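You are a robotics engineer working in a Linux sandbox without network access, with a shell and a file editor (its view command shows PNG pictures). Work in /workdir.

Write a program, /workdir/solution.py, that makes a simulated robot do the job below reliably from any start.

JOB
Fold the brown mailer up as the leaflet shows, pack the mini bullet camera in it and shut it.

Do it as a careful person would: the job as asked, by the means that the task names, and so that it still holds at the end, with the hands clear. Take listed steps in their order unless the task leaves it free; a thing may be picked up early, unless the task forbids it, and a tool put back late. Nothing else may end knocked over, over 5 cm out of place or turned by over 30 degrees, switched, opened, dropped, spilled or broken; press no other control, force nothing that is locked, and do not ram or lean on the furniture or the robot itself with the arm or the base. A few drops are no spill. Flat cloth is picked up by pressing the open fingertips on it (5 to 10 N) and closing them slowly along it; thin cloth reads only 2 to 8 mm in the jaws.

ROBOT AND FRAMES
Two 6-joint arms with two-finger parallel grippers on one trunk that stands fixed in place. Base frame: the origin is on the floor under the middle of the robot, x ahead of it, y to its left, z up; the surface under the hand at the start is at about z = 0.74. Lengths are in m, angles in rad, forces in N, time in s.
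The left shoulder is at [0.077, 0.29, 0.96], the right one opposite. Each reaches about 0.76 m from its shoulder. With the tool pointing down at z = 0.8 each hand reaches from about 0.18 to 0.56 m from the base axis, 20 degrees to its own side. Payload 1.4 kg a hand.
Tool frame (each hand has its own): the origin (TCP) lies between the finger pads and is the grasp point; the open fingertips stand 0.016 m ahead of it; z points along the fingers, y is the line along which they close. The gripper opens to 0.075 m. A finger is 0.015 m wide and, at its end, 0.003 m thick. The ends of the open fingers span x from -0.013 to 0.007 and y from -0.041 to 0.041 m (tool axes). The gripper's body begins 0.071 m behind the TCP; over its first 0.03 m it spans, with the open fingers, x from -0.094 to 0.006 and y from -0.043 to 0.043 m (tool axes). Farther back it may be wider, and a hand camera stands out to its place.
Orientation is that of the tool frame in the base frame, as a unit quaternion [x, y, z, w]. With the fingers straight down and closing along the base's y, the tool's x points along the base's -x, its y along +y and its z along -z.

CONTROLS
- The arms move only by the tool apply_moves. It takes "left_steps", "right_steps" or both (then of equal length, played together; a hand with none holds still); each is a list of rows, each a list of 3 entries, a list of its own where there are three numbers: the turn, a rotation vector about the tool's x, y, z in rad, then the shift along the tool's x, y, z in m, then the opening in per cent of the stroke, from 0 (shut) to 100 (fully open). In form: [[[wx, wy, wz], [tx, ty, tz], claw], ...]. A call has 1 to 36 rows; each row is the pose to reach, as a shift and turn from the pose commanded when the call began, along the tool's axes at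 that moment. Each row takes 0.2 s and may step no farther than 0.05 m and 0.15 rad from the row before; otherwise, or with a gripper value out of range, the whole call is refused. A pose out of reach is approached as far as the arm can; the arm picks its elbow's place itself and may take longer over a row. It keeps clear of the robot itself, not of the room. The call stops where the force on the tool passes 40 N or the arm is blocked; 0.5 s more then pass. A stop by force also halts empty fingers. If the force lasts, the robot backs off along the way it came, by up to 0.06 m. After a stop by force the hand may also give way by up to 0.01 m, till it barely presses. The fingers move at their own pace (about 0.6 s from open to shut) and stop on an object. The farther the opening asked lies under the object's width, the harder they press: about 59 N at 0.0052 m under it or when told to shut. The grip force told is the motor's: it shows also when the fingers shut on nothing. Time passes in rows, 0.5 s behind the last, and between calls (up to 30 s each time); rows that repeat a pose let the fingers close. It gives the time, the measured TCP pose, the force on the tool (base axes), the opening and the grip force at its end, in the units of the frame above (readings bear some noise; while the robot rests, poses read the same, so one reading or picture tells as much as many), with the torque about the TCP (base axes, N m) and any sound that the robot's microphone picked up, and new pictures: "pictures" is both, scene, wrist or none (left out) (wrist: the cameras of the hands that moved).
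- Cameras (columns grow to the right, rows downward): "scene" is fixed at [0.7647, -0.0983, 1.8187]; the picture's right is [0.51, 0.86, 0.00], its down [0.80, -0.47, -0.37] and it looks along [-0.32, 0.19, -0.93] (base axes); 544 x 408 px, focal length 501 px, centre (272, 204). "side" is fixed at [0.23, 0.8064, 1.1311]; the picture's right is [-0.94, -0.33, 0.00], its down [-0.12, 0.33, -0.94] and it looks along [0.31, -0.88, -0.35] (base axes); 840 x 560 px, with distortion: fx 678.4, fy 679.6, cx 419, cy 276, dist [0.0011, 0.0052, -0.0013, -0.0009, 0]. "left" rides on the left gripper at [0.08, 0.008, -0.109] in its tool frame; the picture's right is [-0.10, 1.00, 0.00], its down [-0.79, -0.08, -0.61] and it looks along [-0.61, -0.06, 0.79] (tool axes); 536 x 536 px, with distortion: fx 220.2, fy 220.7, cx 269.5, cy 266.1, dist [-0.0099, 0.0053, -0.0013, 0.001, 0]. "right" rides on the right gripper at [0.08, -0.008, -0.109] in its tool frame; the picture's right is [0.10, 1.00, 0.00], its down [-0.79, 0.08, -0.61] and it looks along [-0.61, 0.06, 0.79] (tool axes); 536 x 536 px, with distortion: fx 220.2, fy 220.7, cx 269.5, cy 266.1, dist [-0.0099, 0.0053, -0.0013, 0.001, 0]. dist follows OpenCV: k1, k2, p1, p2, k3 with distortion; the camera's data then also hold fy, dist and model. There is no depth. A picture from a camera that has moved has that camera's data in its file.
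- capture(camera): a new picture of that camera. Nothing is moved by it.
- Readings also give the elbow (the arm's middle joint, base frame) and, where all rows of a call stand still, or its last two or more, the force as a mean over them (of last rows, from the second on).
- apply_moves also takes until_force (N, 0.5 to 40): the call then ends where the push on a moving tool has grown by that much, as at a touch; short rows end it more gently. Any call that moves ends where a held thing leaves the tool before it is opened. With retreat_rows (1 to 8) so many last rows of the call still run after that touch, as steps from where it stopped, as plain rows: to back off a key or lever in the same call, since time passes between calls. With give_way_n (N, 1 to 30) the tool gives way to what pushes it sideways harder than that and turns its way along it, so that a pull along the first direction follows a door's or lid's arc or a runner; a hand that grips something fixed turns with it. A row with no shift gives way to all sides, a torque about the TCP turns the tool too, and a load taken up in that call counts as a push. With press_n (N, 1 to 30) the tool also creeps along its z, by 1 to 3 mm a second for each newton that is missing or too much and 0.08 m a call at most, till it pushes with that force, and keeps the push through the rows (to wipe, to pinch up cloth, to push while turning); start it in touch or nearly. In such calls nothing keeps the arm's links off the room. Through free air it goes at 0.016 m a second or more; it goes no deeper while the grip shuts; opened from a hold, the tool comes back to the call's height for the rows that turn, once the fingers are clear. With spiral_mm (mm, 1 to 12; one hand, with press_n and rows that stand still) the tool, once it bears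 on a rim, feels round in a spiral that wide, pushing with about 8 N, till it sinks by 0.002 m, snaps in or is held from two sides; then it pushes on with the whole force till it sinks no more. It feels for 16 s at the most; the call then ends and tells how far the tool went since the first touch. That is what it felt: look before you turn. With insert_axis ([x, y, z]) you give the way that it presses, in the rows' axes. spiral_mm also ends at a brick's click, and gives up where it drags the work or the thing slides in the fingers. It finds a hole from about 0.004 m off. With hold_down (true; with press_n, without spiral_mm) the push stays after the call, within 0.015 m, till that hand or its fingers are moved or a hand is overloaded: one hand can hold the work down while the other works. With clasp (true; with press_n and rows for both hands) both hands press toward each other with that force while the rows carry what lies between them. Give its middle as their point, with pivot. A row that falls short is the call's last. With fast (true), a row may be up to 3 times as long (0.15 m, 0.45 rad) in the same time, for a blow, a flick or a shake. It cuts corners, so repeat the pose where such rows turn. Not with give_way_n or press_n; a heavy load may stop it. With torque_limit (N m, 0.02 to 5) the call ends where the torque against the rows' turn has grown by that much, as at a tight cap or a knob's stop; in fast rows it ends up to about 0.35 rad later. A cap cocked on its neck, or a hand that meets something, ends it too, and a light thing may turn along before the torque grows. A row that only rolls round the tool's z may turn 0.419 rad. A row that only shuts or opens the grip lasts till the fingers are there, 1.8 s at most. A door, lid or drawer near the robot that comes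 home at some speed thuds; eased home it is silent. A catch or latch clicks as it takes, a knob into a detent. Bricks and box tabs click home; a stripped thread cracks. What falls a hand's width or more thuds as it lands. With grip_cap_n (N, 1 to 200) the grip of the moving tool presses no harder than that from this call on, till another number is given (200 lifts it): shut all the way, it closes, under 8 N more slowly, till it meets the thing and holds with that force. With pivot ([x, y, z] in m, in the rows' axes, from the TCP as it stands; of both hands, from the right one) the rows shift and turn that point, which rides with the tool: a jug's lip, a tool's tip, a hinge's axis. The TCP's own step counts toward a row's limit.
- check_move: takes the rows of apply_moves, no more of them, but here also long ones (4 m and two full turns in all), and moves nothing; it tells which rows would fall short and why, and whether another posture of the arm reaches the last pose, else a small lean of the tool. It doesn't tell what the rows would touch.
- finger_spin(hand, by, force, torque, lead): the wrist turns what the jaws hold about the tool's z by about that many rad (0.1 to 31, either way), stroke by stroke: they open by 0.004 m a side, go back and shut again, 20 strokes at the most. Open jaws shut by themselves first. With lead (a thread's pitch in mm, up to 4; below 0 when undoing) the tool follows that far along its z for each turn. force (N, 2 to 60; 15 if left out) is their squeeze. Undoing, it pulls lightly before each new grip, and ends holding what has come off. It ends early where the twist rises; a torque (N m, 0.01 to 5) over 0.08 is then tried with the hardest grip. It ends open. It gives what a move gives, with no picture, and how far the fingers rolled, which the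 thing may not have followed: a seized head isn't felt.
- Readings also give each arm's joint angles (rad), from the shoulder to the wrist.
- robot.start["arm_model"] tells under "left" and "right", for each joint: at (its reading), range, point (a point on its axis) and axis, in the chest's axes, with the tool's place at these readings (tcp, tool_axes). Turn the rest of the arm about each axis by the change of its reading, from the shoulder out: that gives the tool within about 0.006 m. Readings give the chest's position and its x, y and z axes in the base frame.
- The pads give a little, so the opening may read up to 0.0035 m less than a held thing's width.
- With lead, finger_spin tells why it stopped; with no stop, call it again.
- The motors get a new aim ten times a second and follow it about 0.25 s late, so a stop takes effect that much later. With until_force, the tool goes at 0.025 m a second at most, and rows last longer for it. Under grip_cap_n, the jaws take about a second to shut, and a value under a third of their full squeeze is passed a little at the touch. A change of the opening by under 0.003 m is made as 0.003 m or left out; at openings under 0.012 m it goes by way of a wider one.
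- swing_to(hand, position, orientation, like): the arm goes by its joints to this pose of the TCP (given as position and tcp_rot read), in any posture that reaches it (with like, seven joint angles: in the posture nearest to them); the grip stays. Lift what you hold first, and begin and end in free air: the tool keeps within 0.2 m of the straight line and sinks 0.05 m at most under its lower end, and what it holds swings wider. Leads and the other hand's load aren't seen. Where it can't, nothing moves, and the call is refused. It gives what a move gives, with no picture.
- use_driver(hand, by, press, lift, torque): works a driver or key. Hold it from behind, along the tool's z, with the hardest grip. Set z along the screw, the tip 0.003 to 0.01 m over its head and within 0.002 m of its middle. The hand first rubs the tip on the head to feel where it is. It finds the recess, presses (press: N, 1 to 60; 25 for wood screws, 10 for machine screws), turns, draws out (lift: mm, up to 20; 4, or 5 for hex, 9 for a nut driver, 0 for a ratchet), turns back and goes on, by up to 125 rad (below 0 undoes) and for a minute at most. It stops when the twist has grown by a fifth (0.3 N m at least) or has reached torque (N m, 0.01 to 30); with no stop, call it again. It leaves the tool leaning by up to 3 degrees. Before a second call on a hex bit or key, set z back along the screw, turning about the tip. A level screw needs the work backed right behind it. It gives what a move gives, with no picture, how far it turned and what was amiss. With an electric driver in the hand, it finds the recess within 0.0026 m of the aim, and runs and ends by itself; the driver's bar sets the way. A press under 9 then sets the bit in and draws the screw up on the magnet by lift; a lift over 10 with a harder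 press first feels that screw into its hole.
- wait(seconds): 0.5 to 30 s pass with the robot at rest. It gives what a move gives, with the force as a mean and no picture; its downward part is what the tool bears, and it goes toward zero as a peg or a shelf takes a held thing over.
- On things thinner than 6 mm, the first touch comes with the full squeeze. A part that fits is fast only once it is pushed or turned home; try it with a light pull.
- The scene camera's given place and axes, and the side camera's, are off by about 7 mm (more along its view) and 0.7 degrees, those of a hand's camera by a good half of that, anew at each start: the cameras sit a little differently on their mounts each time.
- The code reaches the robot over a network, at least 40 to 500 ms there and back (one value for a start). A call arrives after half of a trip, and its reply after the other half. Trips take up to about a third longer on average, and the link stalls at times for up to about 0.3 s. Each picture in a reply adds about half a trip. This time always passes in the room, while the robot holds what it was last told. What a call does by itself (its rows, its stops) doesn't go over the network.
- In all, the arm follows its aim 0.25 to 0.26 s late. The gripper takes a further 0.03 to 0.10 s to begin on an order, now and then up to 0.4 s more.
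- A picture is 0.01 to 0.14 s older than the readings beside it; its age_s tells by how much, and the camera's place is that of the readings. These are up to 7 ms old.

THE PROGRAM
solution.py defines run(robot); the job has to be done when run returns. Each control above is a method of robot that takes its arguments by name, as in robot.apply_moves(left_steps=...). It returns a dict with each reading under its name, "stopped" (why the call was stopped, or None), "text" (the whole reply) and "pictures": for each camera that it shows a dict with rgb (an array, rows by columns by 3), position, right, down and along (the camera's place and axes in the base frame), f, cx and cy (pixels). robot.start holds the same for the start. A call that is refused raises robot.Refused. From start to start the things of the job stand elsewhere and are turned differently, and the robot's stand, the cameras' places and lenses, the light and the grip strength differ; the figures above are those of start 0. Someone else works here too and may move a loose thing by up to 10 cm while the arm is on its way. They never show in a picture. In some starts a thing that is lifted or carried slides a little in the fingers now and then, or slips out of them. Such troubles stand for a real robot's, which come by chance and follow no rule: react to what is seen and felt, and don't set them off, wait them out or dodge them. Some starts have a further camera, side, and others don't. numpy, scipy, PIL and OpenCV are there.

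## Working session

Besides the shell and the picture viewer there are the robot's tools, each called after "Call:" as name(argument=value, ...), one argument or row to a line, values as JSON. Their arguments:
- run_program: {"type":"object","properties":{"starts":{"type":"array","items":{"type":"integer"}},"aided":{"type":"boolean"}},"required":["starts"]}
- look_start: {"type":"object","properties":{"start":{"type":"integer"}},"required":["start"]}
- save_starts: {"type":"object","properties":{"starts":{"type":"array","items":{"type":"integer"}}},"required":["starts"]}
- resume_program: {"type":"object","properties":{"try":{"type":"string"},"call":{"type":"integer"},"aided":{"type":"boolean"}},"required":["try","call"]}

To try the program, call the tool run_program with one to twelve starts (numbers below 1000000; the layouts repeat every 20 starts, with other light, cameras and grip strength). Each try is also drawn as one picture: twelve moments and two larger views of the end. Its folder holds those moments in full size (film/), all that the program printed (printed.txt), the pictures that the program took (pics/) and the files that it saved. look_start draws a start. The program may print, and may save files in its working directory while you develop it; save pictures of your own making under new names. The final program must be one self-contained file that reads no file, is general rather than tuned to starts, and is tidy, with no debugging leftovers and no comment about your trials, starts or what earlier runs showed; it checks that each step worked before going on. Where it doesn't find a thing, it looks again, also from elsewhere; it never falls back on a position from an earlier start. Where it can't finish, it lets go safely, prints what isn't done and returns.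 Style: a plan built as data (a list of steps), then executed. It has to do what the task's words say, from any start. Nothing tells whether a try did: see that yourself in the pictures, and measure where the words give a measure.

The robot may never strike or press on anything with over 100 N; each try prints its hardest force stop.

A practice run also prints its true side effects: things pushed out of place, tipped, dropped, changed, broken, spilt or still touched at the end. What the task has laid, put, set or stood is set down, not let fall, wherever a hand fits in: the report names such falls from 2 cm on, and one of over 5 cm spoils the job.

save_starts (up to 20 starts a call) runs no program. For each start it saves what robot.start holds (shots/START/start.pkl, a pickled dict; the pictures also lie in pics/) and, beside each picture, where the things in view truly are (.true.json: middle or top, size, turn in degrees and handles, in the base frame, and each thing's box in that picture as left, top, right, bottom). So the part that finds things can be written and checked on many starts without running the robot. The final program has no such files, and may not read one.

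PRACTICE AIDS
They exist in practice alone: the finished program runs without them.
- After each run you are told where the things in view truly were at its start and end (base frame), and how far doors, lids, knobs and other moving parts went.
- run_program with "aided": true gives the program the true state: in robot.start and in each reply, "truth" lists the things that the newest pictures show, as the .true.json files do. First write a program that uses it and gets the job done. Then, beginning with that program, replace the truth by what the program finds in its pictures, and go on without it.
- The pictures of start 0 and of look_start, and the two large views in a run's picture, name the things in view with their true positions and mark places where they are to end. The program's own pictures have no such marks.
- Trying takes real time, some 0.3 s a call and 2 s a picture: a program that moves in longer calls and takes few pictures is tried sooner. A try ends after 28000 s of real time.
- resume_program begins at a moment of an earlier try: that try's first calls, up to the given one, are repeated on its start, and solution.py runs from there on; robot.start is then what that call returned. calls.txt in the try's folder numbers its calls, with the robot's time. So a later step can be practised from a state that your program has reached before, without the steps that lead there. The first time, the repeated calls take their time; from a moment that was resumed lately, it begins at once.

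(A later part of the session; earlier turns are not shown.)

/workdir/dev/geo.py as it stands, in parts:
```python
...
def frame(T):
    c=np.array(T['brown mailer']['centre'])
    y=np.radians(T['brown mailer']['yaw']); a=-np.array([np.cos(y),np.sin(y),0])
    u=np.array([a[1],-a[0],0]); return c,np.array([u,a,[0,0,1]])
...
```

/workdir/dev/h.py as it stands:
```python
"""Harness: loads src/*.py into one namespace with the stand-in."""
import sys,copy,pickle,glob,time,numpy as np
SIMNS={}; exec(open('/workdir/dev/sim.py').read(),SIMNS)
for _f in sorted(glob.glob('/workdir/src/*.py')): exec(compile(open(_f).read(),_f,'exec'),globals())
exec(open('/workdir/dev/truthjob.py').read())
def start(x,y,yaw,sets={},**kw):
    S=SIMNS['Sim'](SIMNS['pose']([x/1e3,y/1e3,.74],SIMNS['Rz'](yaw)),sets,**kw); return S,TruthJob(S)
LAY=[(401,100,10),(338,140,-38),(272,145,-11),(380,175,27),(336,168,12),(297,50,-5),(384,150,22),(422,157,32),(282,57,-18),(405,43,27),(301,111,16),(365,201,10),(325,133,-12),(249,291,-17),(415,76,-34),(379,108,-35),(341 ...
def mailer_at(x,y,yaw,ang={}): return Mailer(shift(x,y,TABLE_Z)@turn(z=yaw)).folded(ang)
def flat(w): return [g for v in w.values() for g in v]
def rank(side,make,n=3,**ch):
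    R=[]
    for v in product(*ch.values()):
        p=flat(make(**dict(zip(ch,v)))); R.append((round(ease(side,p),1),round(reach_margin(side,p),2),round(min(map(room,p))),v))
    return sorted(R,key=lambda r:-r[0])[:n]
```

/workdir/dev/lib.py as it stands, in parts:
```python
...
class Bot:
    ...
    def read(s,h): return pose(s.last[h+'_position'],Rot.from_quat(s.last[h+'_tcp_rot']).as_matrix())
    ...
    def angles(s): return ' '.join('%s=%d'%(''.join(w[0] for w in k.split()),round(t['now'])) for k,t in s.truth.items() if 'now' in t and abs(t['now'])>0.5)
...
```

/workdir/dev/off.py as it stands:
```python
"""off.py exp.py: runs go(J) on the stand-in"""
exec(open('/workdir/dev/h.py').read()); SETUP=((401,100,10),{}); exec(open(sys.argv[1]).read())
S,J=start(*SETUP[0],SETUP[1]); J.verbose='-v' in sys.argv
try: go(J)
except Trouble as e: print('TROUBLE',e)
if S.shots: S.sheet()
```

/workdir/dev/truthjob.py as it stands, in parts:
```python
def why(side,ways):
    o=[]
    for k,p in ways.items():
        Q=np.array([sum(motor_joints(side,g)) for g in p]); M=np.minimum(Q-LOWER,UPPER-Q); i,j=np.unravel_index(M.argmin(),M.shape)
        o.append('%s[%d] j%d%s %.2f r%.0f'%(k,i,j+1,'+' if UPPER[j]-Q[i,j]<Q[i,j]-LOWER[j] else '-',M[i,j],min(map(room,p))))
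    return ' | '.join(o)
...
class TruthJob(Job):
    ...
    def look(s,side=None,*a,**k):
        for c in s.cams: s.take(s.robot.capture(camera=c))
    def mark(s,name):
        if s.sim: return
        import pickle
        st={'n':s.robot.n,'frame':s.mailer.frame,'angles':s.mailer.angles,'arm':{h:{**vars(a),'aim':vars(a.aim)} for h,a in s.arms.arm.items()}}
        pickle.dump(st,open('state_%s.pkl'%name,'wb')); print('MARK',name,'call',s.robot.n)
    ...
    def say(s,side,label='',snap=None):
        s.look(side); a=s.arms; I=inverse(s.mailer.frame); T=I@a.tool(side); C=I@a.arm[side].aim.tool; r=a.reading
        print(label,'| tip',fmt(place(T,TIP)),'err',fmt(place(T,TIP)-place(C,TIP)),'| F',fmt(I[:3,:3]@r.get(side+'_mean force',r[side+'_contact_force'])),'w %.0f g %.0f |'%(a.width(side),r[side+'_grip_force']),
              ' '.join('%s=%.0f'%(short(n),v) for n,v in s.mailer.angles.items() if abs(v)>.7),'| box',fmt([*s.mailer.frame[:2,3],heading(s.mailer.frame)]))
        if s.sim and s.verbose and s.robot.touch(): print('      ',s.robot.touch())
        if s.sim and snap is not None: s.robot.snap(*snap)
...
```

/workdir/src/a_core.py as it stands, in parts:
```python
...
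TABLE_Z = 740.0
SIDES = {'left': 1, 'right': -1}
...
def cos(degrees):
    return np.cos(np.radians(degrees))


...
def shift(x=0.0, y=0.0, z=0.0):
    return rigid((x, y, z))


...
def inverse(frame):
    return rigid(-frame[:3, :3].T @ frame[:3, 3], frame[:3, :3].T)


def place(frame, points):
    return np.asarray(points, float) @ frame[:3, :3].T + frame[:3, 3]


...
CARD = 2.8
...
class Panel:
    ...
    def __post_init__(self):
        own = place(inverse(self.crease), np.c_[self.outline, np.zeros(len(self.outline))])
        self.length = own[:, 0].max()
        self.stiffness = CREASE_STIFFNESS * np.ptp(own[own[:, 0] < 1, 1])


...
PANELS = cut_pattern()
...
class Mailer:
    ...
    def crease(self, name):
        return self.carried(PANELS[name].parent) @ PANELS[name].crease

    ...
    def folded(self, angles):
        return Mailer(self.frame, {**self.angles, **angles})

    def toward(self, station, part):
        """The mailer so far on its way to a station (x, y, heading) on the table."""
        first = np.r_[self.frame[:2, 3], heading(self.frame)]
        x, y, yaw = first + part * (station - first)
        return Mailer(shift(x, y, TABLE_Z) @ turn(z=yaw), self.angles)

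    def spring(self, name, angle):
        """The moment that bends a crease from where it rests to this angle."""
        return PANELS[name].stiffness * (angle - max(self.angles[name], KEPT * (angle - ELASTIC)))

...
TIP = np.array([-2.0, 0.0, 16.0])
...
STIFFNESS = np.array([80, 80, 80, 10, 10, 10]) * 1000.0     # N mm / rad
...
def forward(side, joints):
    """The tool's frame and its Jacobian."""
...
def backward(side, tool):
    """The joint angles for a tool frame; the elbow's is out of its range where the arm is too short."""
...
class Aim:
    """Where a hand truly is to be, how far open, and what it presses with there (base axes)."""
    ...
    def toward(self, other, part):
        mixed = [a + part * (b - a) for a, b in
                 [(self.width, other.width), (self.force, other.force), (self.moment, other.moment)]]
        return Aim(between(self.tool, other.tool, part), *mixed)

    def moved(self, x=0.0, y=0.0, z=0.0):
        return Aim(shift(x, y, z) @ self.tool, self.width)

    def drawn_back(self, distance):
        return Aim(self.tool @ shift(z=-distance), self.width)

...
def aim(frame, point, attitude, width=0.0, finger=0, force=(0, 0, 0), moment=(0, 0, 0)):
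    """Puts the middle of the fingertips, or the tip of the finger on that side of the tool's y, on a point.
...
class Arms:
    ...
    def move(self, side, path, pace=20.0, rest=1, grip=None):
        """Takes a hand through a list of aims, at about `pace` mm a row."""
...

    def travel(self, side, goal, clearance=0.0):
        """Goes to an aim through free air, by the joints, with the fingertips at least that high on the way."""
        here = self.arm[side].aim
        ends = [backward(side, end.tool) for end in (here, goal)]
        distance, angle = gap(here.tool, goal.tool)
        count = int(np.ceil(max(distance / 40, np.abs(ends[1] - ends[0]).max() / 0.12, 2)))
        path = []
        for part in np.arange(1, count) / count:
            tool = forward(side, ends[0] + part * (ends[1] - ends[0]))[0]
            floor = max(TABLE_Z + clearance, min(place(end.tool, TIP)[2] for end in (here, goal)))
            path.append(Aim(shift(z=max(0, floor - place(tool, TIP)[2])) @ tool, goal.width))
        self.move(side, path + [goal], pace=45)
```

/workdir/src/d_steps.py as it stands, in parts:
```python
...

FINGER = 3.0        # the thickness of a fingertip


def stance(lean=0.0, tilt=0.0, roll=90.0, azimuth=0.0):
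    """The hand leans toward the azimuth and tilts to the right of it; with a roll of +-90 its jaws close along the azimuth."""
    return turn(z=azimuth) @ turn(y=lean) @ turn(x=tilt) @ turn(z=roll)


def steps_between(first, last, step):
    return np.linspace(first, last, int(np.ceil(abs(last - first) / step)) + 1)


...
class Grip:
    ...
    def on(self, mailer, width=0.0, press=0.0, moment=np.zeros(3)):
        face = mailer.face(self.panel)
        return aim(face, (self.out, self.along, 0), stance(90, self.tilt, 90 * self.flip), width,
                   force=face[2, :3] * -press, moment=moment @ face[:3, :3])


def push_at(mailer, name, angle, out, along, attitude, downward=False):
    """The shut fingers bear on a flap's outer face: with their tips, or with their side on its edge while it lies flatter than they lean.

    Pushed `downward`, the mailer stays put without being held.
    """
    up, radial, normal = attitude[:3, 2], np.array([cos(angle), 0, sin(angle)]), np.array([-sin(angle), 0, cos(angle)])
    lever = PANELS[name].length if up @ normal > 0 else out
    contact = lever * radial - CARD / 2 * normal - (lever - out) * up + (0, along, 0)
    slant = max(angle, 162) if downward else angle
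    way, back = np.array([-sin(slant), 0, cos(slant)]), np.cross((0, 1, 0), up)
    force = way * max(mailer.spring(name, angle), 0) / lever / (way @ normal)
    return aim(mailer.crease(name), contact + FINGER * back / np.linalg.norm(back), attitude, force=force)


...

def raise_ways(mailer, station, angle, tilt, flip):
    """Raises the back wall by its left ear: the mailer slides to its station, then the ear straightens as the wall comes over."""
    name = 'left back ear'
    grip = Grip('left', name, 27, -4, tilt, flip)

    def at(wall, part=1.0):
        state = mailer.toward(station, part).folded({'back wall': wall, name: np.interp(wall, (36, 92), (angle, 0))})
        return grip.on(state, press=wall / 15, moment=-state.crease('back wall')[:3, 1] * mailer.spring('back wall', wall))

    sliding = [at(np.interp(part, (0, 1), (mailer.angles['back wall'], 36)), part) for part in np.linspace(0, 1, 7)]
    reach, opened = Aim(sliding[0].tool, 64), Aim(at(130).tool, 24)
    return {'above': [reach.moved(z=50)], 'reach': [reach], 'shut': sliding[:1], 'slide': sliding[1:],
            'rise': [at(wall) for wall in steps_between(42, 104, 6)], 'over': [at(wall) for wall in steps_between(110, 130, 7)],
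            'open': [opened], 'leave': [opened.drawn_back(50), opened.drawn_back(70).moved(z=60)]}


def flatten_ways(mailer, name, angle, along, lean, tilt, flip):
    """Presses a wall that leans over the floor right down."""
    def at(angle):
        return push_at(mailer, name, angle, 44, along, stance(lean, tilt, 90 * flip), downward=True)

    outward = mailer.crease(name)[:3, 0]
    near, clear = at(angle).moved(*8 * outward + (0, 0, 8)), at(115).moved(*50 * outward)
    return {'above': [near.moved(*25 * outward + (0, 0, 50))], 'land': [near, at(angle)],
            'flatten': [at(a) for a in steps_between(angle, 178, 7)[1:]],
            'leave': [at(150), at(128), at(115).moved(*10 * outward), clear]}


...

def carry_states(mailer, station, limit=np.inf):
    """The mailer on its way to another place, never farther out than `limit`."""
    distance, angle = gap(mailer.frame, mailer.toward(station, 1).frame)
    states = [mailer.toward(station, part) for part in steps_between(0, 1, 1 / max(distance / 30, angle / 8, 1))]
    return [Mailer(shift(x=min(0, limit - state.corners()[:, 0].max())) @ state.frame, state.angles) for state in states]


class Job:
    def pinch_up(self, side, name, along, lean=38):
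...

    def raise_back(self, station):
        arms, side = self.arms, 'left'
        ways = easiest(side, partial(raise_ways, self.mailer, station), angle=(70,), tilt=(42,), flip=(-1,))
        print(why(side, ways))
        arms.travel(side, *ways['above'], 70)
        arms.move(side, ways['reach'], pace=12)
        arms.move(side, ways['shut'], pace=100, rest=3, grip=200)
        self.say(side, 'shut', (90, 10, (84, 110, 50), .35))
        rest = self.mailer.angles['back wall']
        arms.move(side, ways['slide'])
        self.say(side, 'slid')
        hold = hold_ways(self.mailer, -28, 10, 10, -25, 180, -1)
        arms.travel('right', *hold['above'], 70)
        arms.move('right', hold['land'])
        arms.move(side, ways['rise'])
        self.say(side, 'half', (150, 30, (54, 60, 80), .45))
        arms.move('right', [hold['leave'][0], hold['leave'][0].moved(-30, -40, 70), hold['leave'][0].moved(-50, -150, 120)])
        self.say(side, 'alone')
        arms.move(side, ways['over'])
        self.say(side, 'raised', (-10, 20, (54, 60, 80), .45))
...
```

View /workdir/start0/pics/000_scene.png

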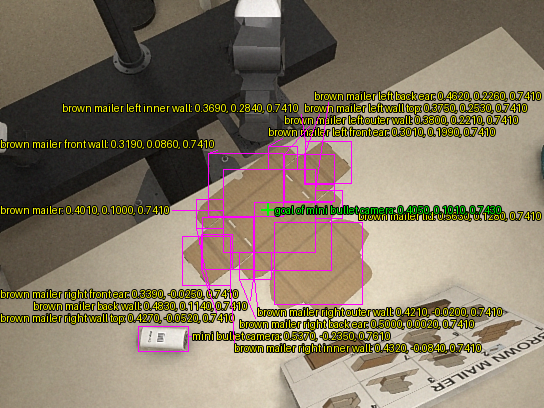

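```bash
cd /workdir; cat dev/sim.py
```

```text
"""Offline stand-in for the robot and the mailer, built from measurements."""
import numpy as np, mujoco, cv2, pickle
exec(open('/workdir/dev/lib.py').read())
TH=2.8
def panels():
    P=[('floor',None,None,None,0,[(-54,-93.3),(54,-93.3),(54,93.3),(-54,93.3)]),
       ('front wall','floor',(-54,0),(0,1),180,[(-54,-90),(-54,90),(-112,90),(-112,-90)]),
       ('back wall','floor',(54,0),(0,-1),180,[(54,-90),(54,90),(112,90),(112,-90)]),
       ('lid','back wall',(112,0),(0,-1),164,[(112,-82),(112,82),(216.6,82),(216.6,-82)]),
       ('tuck flap','lid',(216.6,0),(0,-1),156,[(216.6,78),(250,77),(262,72),(267.5,60),(267.5,-60),(262,-72),(250,-77),(216.6,-78)])]
    for n,s in(('left',1),('right',-1)):
        m=lambda L:[(u,v*s) for u,v in L]
        for e,t in(('front',-1),('back',1)):
            P.append((f'{n} {e} ear',e+' wall',(83*t,90*s),(s,0),53,m([(57*t,90),(110*t,90),(110*t,113),(95*t,138),(60*t,138),(57*t,135)])))
        P+=[(n+' outer wall','floor',(0,93.3*s),(s,0),110,m([(-55,93.3),(55,93.3),(55,151.3),(-55,151.3)])),
            (n+' wall top',n+' outer wall',(0,151.3*s),(s,0),102,m([(-51,151.3),(51,151.3),(51,158),(-51,158)])),
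            (n+' inner wall',n+' wall top',(0,158*s),(s,0),102,m([(-51,158),(51,158),(48,213),(-48,213)])),
            (n+' lid wing','lid',(162,82*s),(s,0),96,m([(114,82),(120,101),(136,119),(160,131),(193,131),(210,82)]))]
    return P
PAN=panels()
def f(v): return ' '.join('%.6g'%x for x in np.ravel(v))
def build(B,mu,thick):
    A=[];ch={}
    for p in PAN: ch.setdefault(p[1],[]).append(p)
    def body(p):
        n,par,piv,ax,L,poly=p; V=[(u/1e3,v/1e3,z/1e3) for u,v in poly for z in(0,TH)]
        A.append(f'<mesh name="{n}" vertex="{f(V)}"/>')
        j='<freejoint/>' if par is None else f'<joint name="{n}" pos="{f([piv[0]/1e3,piv[1]/1e3,TH/2e3])}" axis="{f([*ax,0])}" range="-3.1 3.1" stiffness="1" damping="{.00004*L}" armature="2e-5"/>'
        at='' if par else f'pos="{f(B[:3,3])}" quat="{f(np.roll(Rot.from_matrix(B[:3,:3]).as_quat(),1))}"'
        return f'<body name="{n}" {at}>{j}<geom name="{n}" type="mesh" mesh="{n}" density="170" rgba=".8 .6 .35 1"/>'+''.join(body(c) for c in ch.get(n,[]))+'</body>'
    box=body(PAN[0]); arms='';act='';eq=''
    for s in(1,-1):
        V=[(x,s*y,z) for x,z,t in[(.005,.016,.003),(-.009,.016,.003),(-.06,-.071,thick),(.006,-.071,thick)] for y in(0,t)]
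        A.append(f'<mesh name="fin{s}" vertex="{f(V)}"/>')
    for h in('left','right'):
        P,Ax,T0=CH[h]; x=''; b=2 if h=='left' else 4
        G=f'contype="{b}" conaffinity="{7-b}" rgba=".3 .3 .35 1" mass="0"'
        geo=['',f'<geom type="capsule" size=".035" fromto="{f([*P[1],*P[2]])}" {G}/>',f'<geom type="capsule" size=".03" fromto="{f([*(P[2]+[.03,0,.06]),*P[3]])}" {G}/>',f'<geom type="capsule" size=".033" fromto="{f([*P[3],*(P[4]-[.02,0,0])])}" {G}/>','','']
        for j in range(6):
            x+=f'<body name="{h}{j}" gravcomp="1"><inertial pos="{f(P[min(j+1,5)] if j<5 else P[5]-[0,0,.04])}" mass="{[.2,1.2,.9,.45,.35,.5][j]}" diaginertia=".001 .001 .001"/><joint name="{h}{j}" pos="{f(P[j])}" axis="{f(Ax[j])}" ref="{ZERO[j]}" armature="{.032 if j<3 else .0018}" frictionloss="{BAND[j]*KP[j]}" solreffriction=".004 1" solimpfriction=".999 .9999 .001"/>'+geo[j]
            act+=f'<position joint="{h}{j}" kp="{KP[j]}" kv="{5 if j<3 else 1}"/>'
        x+=f'<body name="{h} hand" pos="{f(T0[:3,3])}" quat="0 0 1 0"><geom name="{h} body" type="box" pos="-.044 0 -.086" size=".05 .043 .015" {G}/><geom name="{h} motor" type="cylinder" size=".034" fromto="-.044 0 -.1 -.044 0 -.16" {G}/><geom name="{h} stalk" type="capsule" size=".006" fromto="-.02 0 -.12 .08 0 -.12" {G}/><geom name="{h} cam" type="sphere" size=".018" pos=".088 0 -.118" {G}/>'
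        for s in(1,-1):
            x+=f'<body gravcomp="1"><inertial pos="0 0 0" mass=".05" diaginertia="1e-5 1e-5 1e-5"/><joint name="{h}f{s}" type="slide" axis="0 {s} 0" range="0 .0375" armature=".5"/><geom name="{h} finger{"A" if s>0 else "B"}" type="mesh" mesh="fin{s}" priority="1" solimp=".9995 .9999 .0002" friction="{mu}" {G}/></body>'
        arms+=x+'</body>'*7
        act+=f'<position joint="{h}f1" kp="45000" kv="300" forcerange="-118 118"/>'; eq+=f'<joint joint1="{h}f1" joint2="{h}f-1" solref=".004 1"/>'
    return f'''<mujoco><compiler angle="radian"/><option timestep=".001" integrator="implicitfast" cone="elliptic" impratio="10"><flag multiccd="enable"/></option>
<default><geom friction=".5" solref=".004 1" solimp=".98 .999 .0005" contype="1" conaffinity="7"/></default><asset>{''.join(A)}</asset>
<worldbody><geom name="table" type="plane" pos="0 0 .74" size="2 2 .1" rgba=".9 .9 .85 1"/><geom name="platform" type="box" pos="0 0 .855" size=".16 .45 .035" contype="1" conaffinity="1" rgba=".2 .2 .2 1"/>{box}{arms}</worldbody><actuator>{act}</actuator><equality>{eq}</equality></mujoco>'''
class Sim:
    class Refused(Exception): pass
    def __init__(s,B,sets={},mu=1.,keep=.63,k=2.2,thick=.006,err=np.eye(4)):
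        s.m=m=mujoco.MjModel.from_xml_string(build(B,mu,thick)); s.d=d=mujoco.MjData(m); s.keep=keep; s.err=err
        s.names=[p[0] for p in PAN[1:]]; s.j=np.array([m.joint(n).id for n in s.names]); s.a=m.jnt_qposadr[s.j]; s.k=np.array([p[4] for p in PAN[1:]])*k/1e3
        x=np.radians([sets.get(n,0) for n in s.names]); d.qpos[s.a]=x; s.rest=x/1.12; s.anch=x+s.rest*.04
        m.jnt_stiffness[s.j]=4*s.k; s.cmd={}; s.q={}; s.claw={}; s.cap={}; s.shots=[]; s.lock={}
        s.qa={h:[m.joint(f'{h}{j}').qposadr[0] for j in range(6)] for h in CH}
        for i,h in enumerate(CH):
            s.q[h]=np.array([.3,.265,1.524,1.347,1.559,.3]); s.cmd[h]=fk(h,s.q[h]); d.qpos[s.qa[h]]=s.q[h]; d.ctrl[7*i:7*i+7]=[*s.q[h],.0375]; s.claw[h]=100; s.cap[h]=59
            for t in(1,-1): d.joint(f'{h}f{t}').qpos=.0375
        s.run(.3,{h:s.q[h] for h in CH}); s.start=s.reply()
    def run(s,t,goal):
        m,d=s.m,s.d; n=int(round(t/.005)); y=np.radians(17.2)
        for i in range(n):
            for k,h in enumerate(CH):
                q=s.q[h]+(goal[h]-s.q[h])*(i+1)/n; d.ctrl[7*k:7*k+6]+=(q-d.ctrl[7*k:7*k+6])*.05
                v=.0002 if s.cap[h]<59 else .0003; c=d.ctrl[7*k+6]; now=d.joint(h+'f1').qpos[0]
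                d.ctrl[7*k+6]=max(c+np.clip((s.claw[h]*.000375 if s.claw[h]>0 else -.003)-c,-v,v),now-s.cap[h]*2/45000)
            x=d.qpos[s.a]; s.rest=np.minimum(np.maximum(s.rest,s.keep*(x-y)/1.12),np.maximum((x+1.07*y)/.88,x+y)); b=np.abs(s.rest)*.04+1e-4
            s.anch=np.clip(s.anch,x-b,x+b); m.qpos_spring[s.a]=(s.rest+3*s.anch)/4
            for h in CH:
                ids=[s.names.index(f'{h} {n}') for n in('outer wall','wall top','inner wall')]; a=x[ids]
                e=np.array([93.3,1.4])+sum(L*np.array([np.cos(t),np.sin(t)]) for L,t in zip((58,6.7,55),np.cumsum(a)))
                if abs(e[0]-86.6)<2 and e[1]<6: s.lock[h]=1
                if h in s.lock: m.qpos_spring[s.a[ids]]=np.pi/2; m.jnt_stiffness[s.j[ids]]=10
            mujoco.mj_step(m,d,5)
        s.q=dict(goal)
    def apply_moves(s,left_steps=None,right_steps=None,grip_cap_n=None,pictures=None):
        S={h:r for h,r in(('left',left_steps),('right',right_steps)) if r}; C=dict(s.cmd)
        for h in S:
            if grip_cap_n: s.cap[h]=min(59,grip_cap_n)
        for i in range(len(next(iter(S.values())))):
            g=dict(s.q)
            for h in S:
                w,t,c=S[h][i]; s.cmd[h]=C[h]@pose(t,rv(w)); g[h]=ik(h,s.cmd[h],s.q[h]); s.claw[h]=c
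            s.run(.2,g); s.watch()
        s.run(.7,s.q); return s.reply()
    bad=()
    def watch(s):
        for a,b,F,p in s.contacts():
            if any(k in a+b for k in('body','motor','stalk','cam','platform','?')) or(a[:4]!=b[:4] and 'finger' in a and 'finger' in b): s.bad=tuple({*s.bad,a+'/'+b})
    def contacts(s):
        o=[];F=np.zeros(6)
        for i,c in enumerate(s.d.contact):
            mujoco.mj_contactForce(s.m,s.d,i,F)
            if F[0]>.02: o.append((s.m.geom(c.geom1).name or '?',s.m.geom(c.geom2).name or '?',c.frame.reshape(3,3).T@F[:3],c.pos.copy()))
        return o
    def box(s): b=s.d.body('floor'); return pose(b.xpos,b.xmat.reshape(3,3))
    def touch(s):
        I=inv(s.box()); D={}
        for a,b,F,p in s.contacts():
            if a=='table' and 'finger' not in b: continue
            D.setdefault((a,b),[]).append((F,p))
        sh=lambda n:''.join(w[0] for w in n.split())+(n[-1] if 'finger' in n else '')
        return '; '.join('%s>%s @%s F%s'%(sh(a),sh(b),f(np.round(ap(I,np.mean([p for F,p in v],0))*1e3)),f(np.round(I[:3,:3]@sum(F for F,p in v),1)+0)) for(a,b),v in D.items())
    def reply(s):
        r={'t':s.d.time,'stopped':None,'text':'','pictures':{}}
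        for k,h in enumerate(CH):
            q=s.d.qpos[s.qa[h]]; T,J=fk(h,q,True); F=-np.linalg.solve(J.T,KP*(s.q[h]-q))
            r.update({h+'_position':T[:3,3],h+'_tcp_rot':Rot.from_matrix(T[:3,:3]).as_quat(),h+'_joint angles':np.insert(q,2,0),h+'_width':2*s.d.joint(h+'f1').qpos[0],h+'_grip_force':max(0,-s.d.actuator_force[7*k+6]/2),h+'_contact_force':F[:3],h+'_ft_torque':F[3:]})
        B=s.box()@s.err; r['truth']=[{'name':'brown mailer','centre':B[:3,3],'yaw':np.degrees(np.arctan2(B[1,0],B[0,0]))-90}]+[{'name':n,'now':np.degrees(s.d.qpos[a])} for n,a in zip(s.names,s.a)]
        if s.bad: r['text']='HIT '+' '.join(s.bad); s.bad=()
        return r
    def capture(s,camera): return s.reply()
    def wait(s,seconds): s.run(min(seconds,1),s.q); return s.reply()
    def snap(s,az=200,el=25,at=(0,0,60),span=.42,n=300):
        B=s.box(); c=ap(B,np.array(at)/1e3); a,e=np.radians([az,el]); back=B[:3,:3]@[np.cos(a)*np.cos(e),np.sin(a)*np.cos(e),np.sin(e)]; D=1.5
        r=np.cross([0,0,1],back); r/=np.linalg.norm(r); dn=np.cross(r,back); g=(np.arange(n)-n/2)/n*span/D; X,Y=np.meshgrid(g,g)
        V=(-back+X[...,None]*r+Y[...,None]*dn).reshape(-1,3); ids=np.zeros(n*n,'i4'); dist=np.zeros(n*n); N=np.zeros(n*n*3)
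        s.m.geom_group[s.m.geom('platform').id]=1
        mujoco.mj_multiRay(s.m,s.d,c+back*D,V.ravel(),np.array([1,0,0,0,0,0],'u1'),1,-1,ids,dist,N,n*n,10.)
        im=s.m.geom_rgba[ids,:3]*(.55+.45*np.abs(N.reshape(-1,3)@(.5*back+[0,0,.6]+.3*r)))[:,None]; im[ids<0]=1; im=im.reshape(n,n,3); I=ids.reshape(n,n)
        im[(I!=np.roll(I,1,0))|(I!=np.roll(I,1,1))]*=.4; s.shots.append((np.clip(im,0,1)*255).astype('u1')[...,::-1])
    def sheet(s,cols=4):
        S=s.shots+[s.shots[0]*0]*(-len(s.shots)%min(cols,len(s.shots))); cv2.imwrite('/workdir/dev/m.png',np.vstack([np.hstack(S[i:i+cols]) for i in range(0,len(S),cols)]))
```

```bash
cd /workdir
python - <<'E'
import re
s=open('src/d_steps.py').read()
a=s.index('def push_at'); b=s.index('def raise_ways')
s=s[:a]+'''def bearing(state, name, out, along, attitude, push=0.0, width=0.0, finger=0):
    """A finger bears on a flap's outer face, its tip behind the point (out, along); `attitude` is in the mailer's frame."""
    face = state.face(name)
    point = place(inverse(state.frame) @ face, (out, along, 0))
    tool = aim(state.frame, point, attitude, width, finger).tool
    blade = place(inverse(face) @ tool, BLADE * (1, 0.5 if finger else 1, 1) + (0, finger * (width + FINGER) / 2, 0))
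    low, high = PANELS[name].bounds
    over = np.all((blade[:, :2] > low) & (blade[:, :2] < high), axis=1)
    tool = shift(*-face[:3, 2] * (blade[over, 2].max() + CARD / 2)) @ tool
    force = face[:3, 2] * push
    return Aim(tool, width, force, np.cross(tool[:3, :3] @ (TIP + (0, finger * width / 2, 0)), force))


def hold_ways(mailer, side, u, v, tilt=15.0, lean=0.0, width=50.0, press=22.0):
    """The open fingers press the floor down on the hand's own side."""
    s = SIDES[side]

    def at(push=0.0):
        return aim(mailer.frame, (u, s * v, CARD), stance(lean, -s * tilt, -90 * s), width, force=(0, 0, -push))

    return {'above': [at().drawn_back(100)], 'land': [at().drawn_back(8), at(press)], 'leave': [at(), at().drawn_back(110)]}


'''+s[b:]
s=s.replace("FINGER = 3.0        # the thickness of a fingertip","""FINGER = 3.0        # the thickness of a fingertip
BLADE = np.vstack([np.linspace((tip, y, 16), (root, 2 * y, -71), 40) for tip, root in [(5, 6), (-9, -60)] for y in (-FINGER, FINGER)])""")
a=s.index('def flatten_ways'); b=s.index('def carry_states')
s=s[:a]+'''def front_wall_ways(mailer, side, along=45, tilt=15):
    """Pushes the lifted front wall up and over as far as it goes."""
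    name, s = 'front wall', SIDES[side]

    def at(angle, push=True):
        attitude = stance(np.interp(angle, (20, 70, 130), (-32, -12, 5)), -s * tilt, -90 * s)
        return bearing(mailer.folded({name: angle}), name, np.interp(angle, (20, 60), (49, 42)), -s * along, attitude,
                       push * max(mailer.spring(name, angle), 0) / 46)

    first, outward = at(mailer.angles[name]), mailer.crease(name)[:3, 0]
    last = at(70, False).moved(*12 * outward)
    return {'above': [first.moved(*25 * outward + (0, 0, 50))], 'reach': [first.moved(*25 * outward), first],
            'sweep': [at(angle) for angle in steps_between(mailer.angles[name], 132, 7)[1:]],
            'leave': [at(angle, False) for angle in (115, 100, 85)] + [last, last.moved(z=45)]}


def ear_ways(mailer, side, wall, most=152):
    """Sweeps an ear round to the inner face of its wall."""
    name, s, back = f'{side} {wall} ear', SIDES[side], 1 if wall == 'back' else -1
    rest = mailer.angles[f'{wall} wall']

    def at(angle, push=True):
        force = push * max(mailer.spring(name, angle), 0) / 32
        state = mailer.folded({name: angle, f'{wall} wall': rest + 3 * force * cos(angle)})
        lean, tilt = (np.interp(angle, (0, 60, 150), keys) for keys in EAR_STANCE[wall])
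        return bearing(state, name, 32, s * back * 10, stance(lean, -s * tilt, 0), force)

    first, last = at(mailer.angles[name]), at(75, False)
    behind = first.moved(*-15 * mailer.face(name)[:3, 2])
    clear = last.moved(*mailer.frame[:3, 1] * s * 12)
    return {'above': [behind.drawn_back(70)], 'reach': [behind, first],
            'sweep': [at(angle) for angle in steps_between(mailer.angles[name], most, 10)[1:]],
            'leave': [at(angle, False) for angle in (135, 115, 95)] + [clear, clear.drawn_back(60)]}


EAR_STANCE = {'back': ((-5, -15, -25), (42, 25, 5)), 'front': ((-15, -10, 0), (15, 12, 8))}


'''+s[b:]
a=s.index("        hold = hold_ways(self.mailer, -28")
s=s[:a]+'''        hold = hold_ways(self.mailer, 'right', -28, -10, 25, -10, 0)
        arms.travel('right', *hold['above'], 70)
        arms.move('right', hold['land'])
        arms.move(side, ways['rise'])
        self.say(side, 'half', (150, 30, (54, 60, 80), .45))
        arms.move('right', [hold['leave'][0], hold['leave'][0].moved(-30, -40, 70), hold['leave'][0].moved(-50, -150, 120)])
        arms.move(side, ways['over'])
        self.say(side, 'raised', (-10, 20, (54, 60, 80), .45))
        arms.move(side, ways['ease'])
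        arms.move(side, ways['open'], rest=3)
        arms.move(side, ways['leave'])
        self.say(side, 'free', (-10, 20, (54, 60, 80), .45))

    def hold(self, side, u, v, **how):
        self.held = hold_ways(self.mailer, side, u, v, **how)
        self.arms.travel(side, *self.held['above'], 90)
        self.arms.move(side, self.held['land'])

    def let_go(self, side):
        self.arms.move(side, self.held['leave'], pace=30)
        self.arms.travel(side, self.held['leave'][-1].moved(-40, 130 * SIDES[side], 30))

    def sweep(self, side, ways, view=None):
        arms = self.arms
        arms.travel(side, *ways['above'], 80)
        arms.move(side, ways['reach'], pace=15)
        self.say(side, 'reach', view)
        arms.move(side, ways['sweep'])
        self.say(side, 'swept', view)
        arms.move(side, ways['leave'], pace=25)
        self.say(side, 'free')
'''
s=s.replace('''    reach, opened = Aim(sliding[0].tool, 64), Aim(at(130).tool, 24)
''','''    upright = mailer.toward(station, 1).folded({'back wall': 73, name: 0})
    easing = [grip.on(upright.folded({'back wall': wall}), press=wall / 30) for wall in (118, 104, 90, 76)]
    easing += [grip.on(upright.toward(final, part)) for part in (0.5, 1)]
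    reach, opened = Aim(sliding[0].tool, 64), Aim(easing[-1].tool, 30)
''').replace("'open': [opened], 'leave': [opened.drawn_back(50)","'ease': easing, 'open': [opened], 'leave': [opened.drawn_back(50)").replace("def raise_ways(mailer, station, angle","def raise_ways(mailer, station, final, angle").replace("def raise_back(self, station)","def raise_back(self, station, final)").replace("partial(raise_ways, self.mailer, station)","partial(raise_ways, self.mailer, station, final)")
open('src/d_steps.py','w').write(s)
s=open('src/a_core.py').read()
s=s.replace("        self.length = own[:, 0].max()\n","        self.length = own[:, 0].max()\n        self.bounds = own[:, :2].min(axis=0), own[:, :2].max(axis=0)\n")
open('src/a_core.py','w').write(s)
E
cat > dev/t1.py <<'E'
exec(open('/workdir/dev/h.py').read())
for x in(380,400,420):
  m=mailer_at(x,0,0,{'back wall':72,'front wall':15})
  print(x,'hold',why('right',hold_ways(m,'right',20,60)))
  print(' pinch',rank('left',partial(pinch_ways,m.folded({'front wall':0}),'front wall',-45),lean=(34,),tilt=(0,-10,10,20),flip=(1,-1)))
  print(' fw',why('left',front_wall_ways(m,'left')))
  m=m.folded({'front wall':72})
  for w in('back','front'): print(' ',w,why('left',ear_ways(m,'left',w)))
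E
python dev/t1.py; cat dev/x1.py
```

```text
380 hold above[0] j4+ 0.70 r181 | land[1] j4+ 0.96 r85 | leave[1] j4+ 0.67 r85
 pinch [(np.float64(3.3), np.float64(0.49), 67, (34, 10, 1)), (np.float64(3.1), np.float64(0.61), 63, (34, 20, 1)), (np.float64(2.5), np.float64(0.37), 69, (34, 0, 1))]
 fw above[0] j3+ 0.54 r-9 | reach[0] j3+ 0.51 r-19 | sweep[0] j3+ 0.56 r9 | leave[3] j3+ 0.82 r62
  back above[0] j5- 0.80 r97 | reach[0] j5- 0.82 r45 | sweep[0] j5- 0.87 r57 | leave[4] j3+ 0.97 r87
  front above[0] j3+ 0.48 r-9 | reach[0] j3+ 0.48 r-28 | sweep[0] j3+ 0.59 r-3 | leave[3] j3+ 0.95 r57
400 hold above[0] j4+ 0.66 r181 | land[1] j4+ 0.91 r85 | leave[1] j4+ 0.63 r85
 pinch [(np.float64(3.1), np.float64(0.54), 63, (34, 20, 1)), (np.float64(2.8), np.float64(0.41), 67, (34, 10, 1)), (np.float64(1.8), np.float64(0.27), 69, (34, 0, 1))]
 fw above[0] j3+ 0.57 r1 | reach[0] j3+ 0.54 r1 | sweep[0] j3+ 0.59 r19 | leave[3] j3+ 0.88 r82
  back above[0] j4+ 0.78 r97 | reach[0] j5- 0.82 r45 | sweep[0] j5- 0.87 r57 | leave[4] j3+ 1.06 r87
  front above[0] j3+ 0.54 r-9 | reach[0] j3+ 0.55 r-9 | sweep[0] j3+ 0.67 r17 | leave[0] j4+ 0.91 r71
420 hold above[0] j4+ 0.61 r181 | land[1] j4+ 0.85 r85 | leave[1] j4+ 0.58 r85
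 pinch [(np.float64(3.0), np.float64(0.46), 63, (34, 20, 1)), (np.float64(2.1), np.float64(0.32), 67, (34, 10, 1)), (np.float64(1.0), np.float64(0.14), 69, (34, 0, 1))]
 fw above[0] j3+ 0.60 r21 | reach[0] j3+ 0.57 r9 | sweep[0] j3+ 0.63 r19 | leave[0] j4+ 0.89 r96
  back above[0] j4+ 0.71 r97 | reach[0] j5- 0.82 r45 | sweep[0] j5- 0.87 r57 | leave[4] j4+ 1.13 r87
  front above[0] j3+ 0.61 r3 | reach[0] j3+ 0.63 r11 | sweep[0] j3+ 0.75 r37 | leave[0] j4+ 0.87 r91
def go(J):
    J.look()
    J.pinch_up('left','left back ear',6)
    J.mark('pinched')
    J.drag((350,80,42))
    J.mark('dragged')
    J.raise_back((355,30,0))
    J.mark('back')
```

```bash
cd /workdir; python - <<'E'
s=open('src/d_steps.py').read()
s=s.replace("lean, tilt = (np.interp","lean, tilt, roll = (np.interp").replace("stance(lean, -s * tilt, 0), force)","stance(lean, -s * tilt, -s * roll), force)")
s=s.replace("{'back': ((-5, -15, -25), (42, 25, 5)), 'front': ((-15, -10, 0), (15, 12, 8))}","{'back': ((-5, -15, -25), (42, 25, 5), (0, 0, 0)), 'front': ((-15, -8, 0), (20, 20, 15), (75, 45, 20))}")
open('src/d_steps.py','w').write(s)
E
cat > dev/x4.py <<'E'
def go(J):
    J.look()
    if J.sim: J.mailer.angles['left back ear']=33
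    J.raise_back((355,30,0),(425,0,0))
    J.mark('back')
    J.pinch_up('left','front wall',-45,34)
    J.hold('right',20,60)
    J.look()
    J.sweep('left',front_wall_ways(J.mailer,'left'),(90,15,(0,0,70),.4))
    for w in('front','back'):
        J.sweep('left',ear_ways(J.mailer,'left',w),(150,50,(0,40,50),.4))
    J.arms.travel('left',J.arms.arm['left'].aim.moved(-40,130,30))
    J.let_go('right'); J.mark('leftears')
SETUP=((389,66,43),{'left back ear':33})
E
time python dev/off.py dev/x4.py
```

```text
TROUBLE the left arm cannot get there
real	0m0.633s
user	0m0.765s
sys	0m0.068s
```

```bash
cd /workdir; cat > dev/t1.py <<'E'
exec(open('/workdir/dev/h.py').read())
m=mailer_at(389,66,43,{'left back ear':33})
for fin in[(425,0,0),(425,30,0),(410,0,0),(425,0,-10)]:
  print(fin,why('left',raise_ways(m,(355,30,0),fin,70,42,-1)))
E
python dev/t1.py
```

```text
(425, 0, 0) above[0] j4+ 0.28 r65 | reach[0] j4+ 0.40 r15 | shut[0] j4+ 0.40 r15 | slide[0] j4+ 0.39 r32 | rise[9] j6- 0.66 r25 | over[3] j3+ 0.29 r10 | ease[5] j4+ 0.45 r18 | open[0] j4+ 0.45 r24 | leave[1] j4+ -0.10 r56
(425, 30, 0) above[0] j4+ 0.28 r65 | reach[0] j4+ 0.40 r15 | shut[0] j4+ 0.40 r15 | slide[0] j4+ 0.39 r32 | rise[9] j6- 0.66 r25 | over[3] j3+ 0.29 r10 | ease[5] j4+ 0.38 r18 | open[0] j4+ 0.38 r24 | leave[1] j4+ -0.20 r56
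(410, 0, 0) above[0] j4+ 0.28 r65 | reach[0] j4+ 0.40 r15 | shut[0] j4+ 0.40 r15 | slide[0] j4+ 0.39 r32 | rise[9] j6- 0.66 r25 | over[3] j3+ 0.29 r10 | ease[0] j3+ 0.46 r18 | open[0] j4+ 0.53 r24 | leave[1] j4+ 0.01 r56
(425, 0, -10) above[0] j4+ 0.28 r65 | reach[0] j4+ 0.40 r15 | shut[0] j4+ 0.40 r15 | slide[0] j4+ 0.39 r32 | rise[9] j6- 0.66 r25 | over[3] j3+ 0.29 r10 | ease[5] j3- -0.16 r18 | open[0] j3- -0.16 r24 | leave[1] j4+ -0.42 r56
```

```bash
cd /workdir; sed -i "s/'leave': \[opened.drawn_back(50), opened.drawn_back(70).moved(z=60)\]/'leave': [opened.drawn_back(45), opened.drawn_back(45).moved(-90, 50, 15)]/" src/d_steps.py; sed -i 's/(425,0,0)/(412,0,0)/' dev/x4.py; time python dev/off.py dev/x4.py
```

```text
above[0] j4+ 0.28 r65 | reach[0] j4+ 0.40 r15 | shut[0] j4+ 0.40 r15 | slide[0] j4+ 0.39 r32 | rise[9] j6- 0.66 r25 | over[3] j3+ 0.29 r10 | ease[0] j3+ 0.46 r18 | open[0] j4+ 0.52 r24 | leave[0] j4+ 0.31 r53
shut | tip 90 115 40 err -2 -12 13 | F -2 0 4 w 4 g 59 | lbe=57 | box 414 44 46
slid | tip 64 106 57 err -14 4 16 | F 8 0 8 w 2 g 59 | bw=30 l=-1 lbe=70 | box 343 27 -0
half | tip 64 135 38 err 10 10 4 | F 5 5 8 w 4 g 59 | fw=1 bw=90 lbe=-12 | box 342 25 -2
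raised | tip 46 140 31 err 8 9 4 | F 2 5 17 w 4 g 59 | bw=116 l=1 lfe=8 lbe=-11 low=8 row=-1 | box 334 21 -7
free | tip -2 225 77 err 0 0 0 | F 8 0 -1 w 30 g 0 | bw=60 l=-1 lbe=6 | box 412 -24 4
land | tip -85 49 3 err -4 4 1 | F 0 0 27 w 75 g 0 | bw=60 l=-1 lbe=6 | box 412 -24 4
shut | tip -80 49 3 err -2 4 1 | F -6 5 25 w 64 g 10 | bw=60 l=-1 lbe=6 | box 411 -23 4
roll | tip -72 49 22 err -1 4 1 | F -12 8 24 w 61 g 10 | fw=41 bw=60 l=-1 lbe=6 | box 412 -23 4
free | tip -82 44 73 err 1 -1 2 | F 0 1 -2 w 75 g 0 | fw=15 bw=60 l=-1 lbe=6 | box 413 -23 4
reach | tip -124 43 3 err -19 -2 3 | F -16 5 14 w -1 g 10 | fw=15 bw=60 l=-1 lbe=6 | box 413 -23 4
swept | tip -25 44 44 err 15 4 8 | F -13 5 10 w -1 g 10 | fw=128 bw=60 l=-1 lbe=6 | box 420 -20 0
free | tip -96 35 85 err 1 -1 2 | F 1 1 -3 w -1 g 10 | fw=70 bw=60 l=-1 lbe=6 | box 420 -20 0
reach | tip -75 122 15 err 0 0 -0 | F -6 2 3 w -1 g 10 | fw=70 bw=60 l=-1 lbe=6 | box 420 -20 0
swept | tip -54 88 31 err -11 21 2 | F -3 10 7 w -1 g 10 | fw=63 bw=60 l=-1 lfe=112 lbe=6 | box 419 -22 1
free | tip -36 145 86 err 1 0 1 | F 0 -1 -3 w -1 g 10 | fw=64 bw=60 l=-1 lfe=61 lbe=6 | box 418 -22 1
reach | tip 77 124 11 err 0 0 0 | F 9 0 -2 w -1 g 10 | fw=64 bw=60 l=-1 lfe=61 lbe=6 | box 418 -22 1
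swept | tip 53 76 29 err 1 11 0 | F -9 9 5 w -1 g 10 | fw=64 bw=43 l=-1 lfe=61 lbe=135 | box 418 -22 1
free | tip 22 138 87 err 0 0 0 | F 6 -3 -1 w -1 g 10 | fw=64 bw=50 l=-1 lfe=61 lbe=74 | box 419 -22 1
real	0m23.056s
user	0m23.064s
sys	0m0.044s
```

View /workdir/dev/m.png

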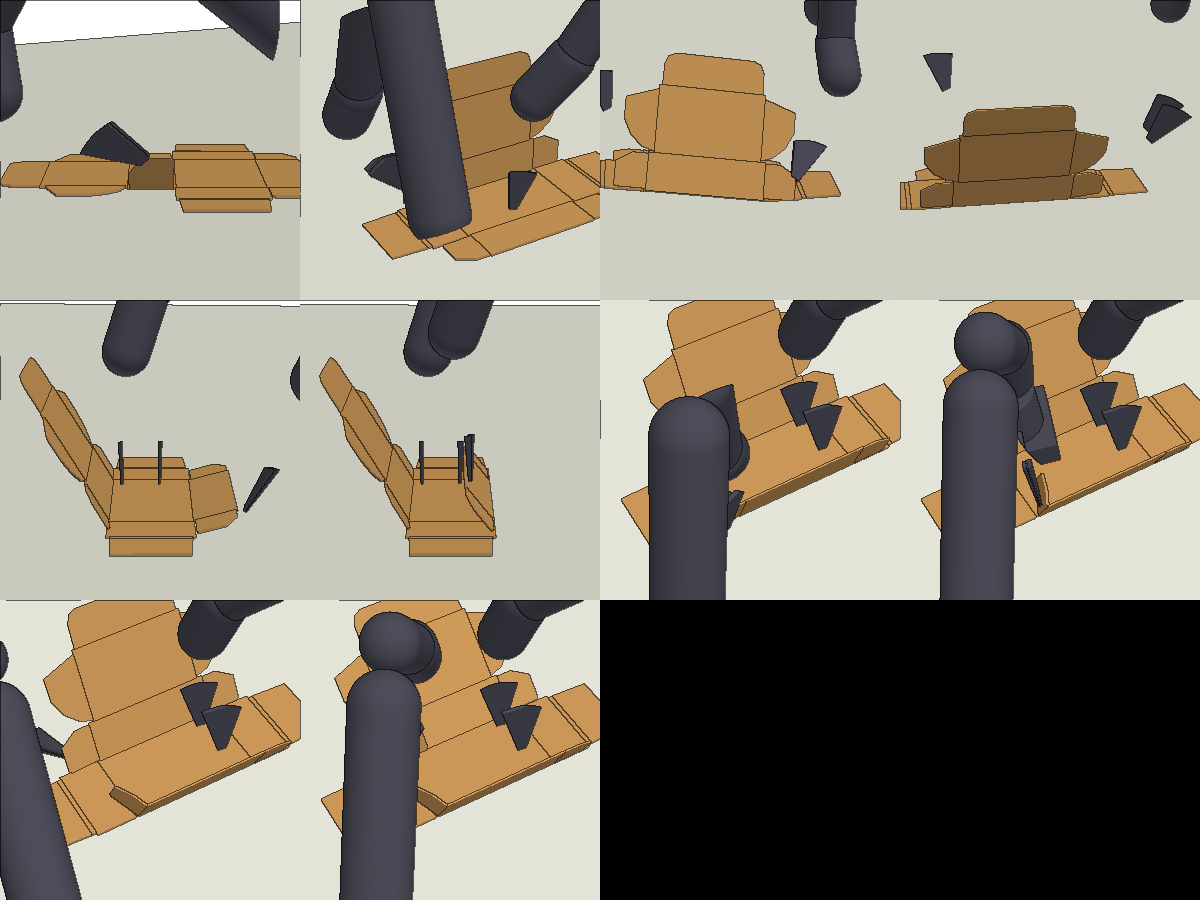

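```bash
cd /workdir; python - <<'E'
s=open('src/a_core.py').read()
s=s.replace('''    def travel(self, side''','''    def settle(self, side, most=10.0, rounds=3, tolerance=2.0):
        """Pushes on, with up to `most` N, till the hand has truly reached its aim."""
        arm = self.arm[side]
        for _ in range(rounds):
            goal = arm.aim
            if np.linalg.norm(place(goal.tool, TIP) - place(self.tool(side), TIP)) < tolerance:
                return
            joints = backward(side, goal.tool)
            missing = STIFFNESS * (joints - backward(side, self.tool(side)))
            load = np.r_[goal.force, goal.moment] + np.linalg.solve(forward(side, joints)[1].T, missing)
            load *= min(1, most / np.linalg.norm(load[:3]))
            self.move(side, [replace(goal, force=load[:3], moment=load[3:])])

    def travel(self, side''')
open('src/a_core.py','w').write(s)
s=open('src/d_steps.py').read()
s=s.replace("""        arms.move(side, ways['sweep'])
""","""        arms.move(side, ways['sweep'])
        arms.settle(side, 12)
""")
s=s.replace("""        arms.move(side, ways['over'])
""","""        arms.move(side, ways['over'])
        arms.settle(side, 16, 2)
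""")
s=s.replace("    force = face[:3, 2] * push\n","    tool = shift(z=max(0, TABLE_Z + 6 - place(tool, TIP)[2])) @ tool\n    force = face[:3, 2] * push\n")
s=s.replace("np.interp(angle, (20, 60), (49, 42))","np.interp(angle, (20, 60), (52, 42))")
open('src/d_steps.py','w').write(s)
E
time python dev/off.py dev/x4.py -v | cut -c1-230
```

```text
above[0] j4+ 0.28 r65 | reach[0] j4+ 0.40 r15 | shut[0] j4+ 0.40 r15 | slide[0] j4+ 0.39 r32 | rise[9] j6- 0.66 r25 | over[3] j3+ 0.29 r10 | ease[0] j3+ 0.46 r18 | open[0] j4+ 0.52 r24 | leave[0] j4+ 0.31 r53
shut | tip 90 115 40 err -2 -12 13 | F -2 0 4 w 4 g 59 | lbe=57 | box 414 44 46
       lbe>lfA @92 117 41 F-14.3 66.8 10.5; lbe>lfB @95 111 36 F13.8 -68.9 -6.2
slid | tip 64 106 57 err -14 4 16 | F 8 0 8 w 2 g 59 | bw=30 l=-1 lbe=70 | box 343 27 -0
       lbe>lfA @67 108 61 F10.6 56.2 -12.3; lbe>lfB @65 104 57 F-11.6 -55.1 20.1
half | tip 64 135 38 err 10 10 4 | F 5 5 8 w 4 g 59 | fw=1 bw=90 lbe=-12 | box 342 25 -2
       f>rfA @-33 -4 3 F-3.2 -4 34.5; lbe>lfA @65 137 42 F59.4 -2.4 12.9; lbe>lfB @62 137 34 F-59.2 5.3 -3.6
raised | tip 46 140 31 err 8 6 4 | F -1 6 18 w 4 g 59 | bw=117 l=1 lfe=8 lbe=-11 low=9 row=-1 | box 331 19 -8
       lbe>low @55 110 5 F-12.5 3.5 -19.4; lbe>lfA @45 137 43 F70.2 0.1 17.5; lbe>lfB @43 134 37 F-70.5 4.2 -5.1
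free | tip -1 226 77 err 0 0 0 | F 8 0 -1 w 30 g 0 | bw=60 l=-1 lbe=6 | box 413 -24 4
land | tip -85 49 3 err -4 4 1 | F 0 0 27 w 75 g 0 | bw=60 l=-1 lbe=6 | box 413 -24 4
       f>lfA @-48 56 3 F-0.7 -0.4 23.7
shut | tip -80 49 3 err -2 4 1 | F -6 5 25 w 64 g 10 | bw=60 l=-1 lbe=6 | box 413 -24 4
       f>lfA @-48 56 3 F9.3 -0.4 23.4; fw>lfB @-112 56 1 F-9.8 -0.1 -0.2
roll | tip -72 49 22 err -1 4 1 | F -12 8 24 w 61 g 10 | fw=41 bw=60 l=-1 lbe=6 | box 413 -24 4
       f>lfA @-45 56 3 F14.3 -2 14.9; fw>lfB @-98 56 39 F-14.6 2 7.7
free | tip -82 44 73 err 1 -1 2 | F 0 1 -2 w 75 g 0 | fw=15 bw=60 l=-1 lbe=6 | box 414 -24 4
reach | tip -108 45 6 err 0 0 -0 | F -3 5 4 w -1 g 10 | fw=15 bw=60 l=-1 lbe=6 | box 414 -24 4
       f>rfB @42 -71 3 F-2.9 0.2 23.9; fw>lfA @-110 55 15 F-0.2 0 0
   !! HIT right motor/left body
swept | tip -41 39 41 err 0 0 5 | F -2 5 15 w -1 g 10 | fw=114 bw=60 l=-1 lbe=6 | box 422 -21 0
       f>rfA @-12 -75 3 F1 2 18.9; f>rfB @41 -71 3 F-0.4 0.1 14; fw>lfA @-38 39 40 F-4.1 2.4 9.7; lb>rb @18 -3 139 F-0.5 -1.1 -4.1; rm>lb @11 -21 145 F0.7 1.7 0.4
   !! HIT right motor/left body left body/right body
free | tip -97 34 85 err 1 -1 2 | F 1 1 -3 w -1 g 10 | fw=70 bw=60 l=-1 lbe=6 | box 422 -21 0
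       f>rfA @-12 -75 3 F0.7 -0.5 8.8; f>rfB @41 -71 3 F-1.5 0.6 15.5
reach | tip -75 122 15 err 0 0 -0 | F -6 2 3 w -1 g 10 | fw=70 bw=60 l=-1 lbe=6 | box 422 -21 0
       f>rfA @-12 -75 3 F1.1 0.1 21.2; f>rfB @41 -71 3 F-1 0.2 8.9
swept | tip -59 87 29 err -13 21 -0 | F -2 15 12 w -1 g 10 | fw=50 bw=60 l=-1 lfe=115 lbe=6 | box 422 -22 0
       f>rfA @-12 -75 3 F1.3 -3.1 18.6; f>rfB @41 -71 3 F-0.9 2.4 8.2; lfe>lfB @-60 85 29 F-0.1 13.4 10.4
free | tip -40 144 86 err 1 0 1 | F 0 -1 -3 w -1 g 10 | fw=63 bw=60 l=-1 lfe=62 lbe=6 | box 422 -22 0
       f>rfA @-12 -75 3 F1.3 -0.9 21.3; f>rfB @41 -71 3 F-0.9 0.9 7.8
reach | tip 77 123 12 err 0 0 1 | F 9 0 -2 w -1 g 10 | fw=63 bw=60 l=-1 lfe=62 lbe=7 | box 422 -22 0
       f>rfA @-12 -75 3 F1.2 -0.7 21.4; f>rfB @41 -71 3 F-0.9 0.9 7.7
swept | tip 54 73 27 err 3 8 -1 | F -5 10 5 w -1 g 10 | fw=63 bw=46 l=-1 lfe=62 lbe=144 | box 423 -23 0
       f>rfA @-12 -75 3 F1.5 0.6 24.6; f>rfB @41 -71 3 F-0.4 -0.8 6.5; lbe>lfB @60 71 31 F-1.1 7.3 2.5
free | tip 20 139 87 err 0 0 0 | F 6 -3 -1 w -1 g 10 | fw=63 bw=51 l=-1 lfe=62 lbe=80 | box 423 -23 0
       f>rfA @-12 -75 3 F1.1 0.2 21.3; f>rfB @41 -71 3 F-0.7 -0.1 7.7
real	0m26.915s
user	0m26.641s
sys	0m0.058s
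```

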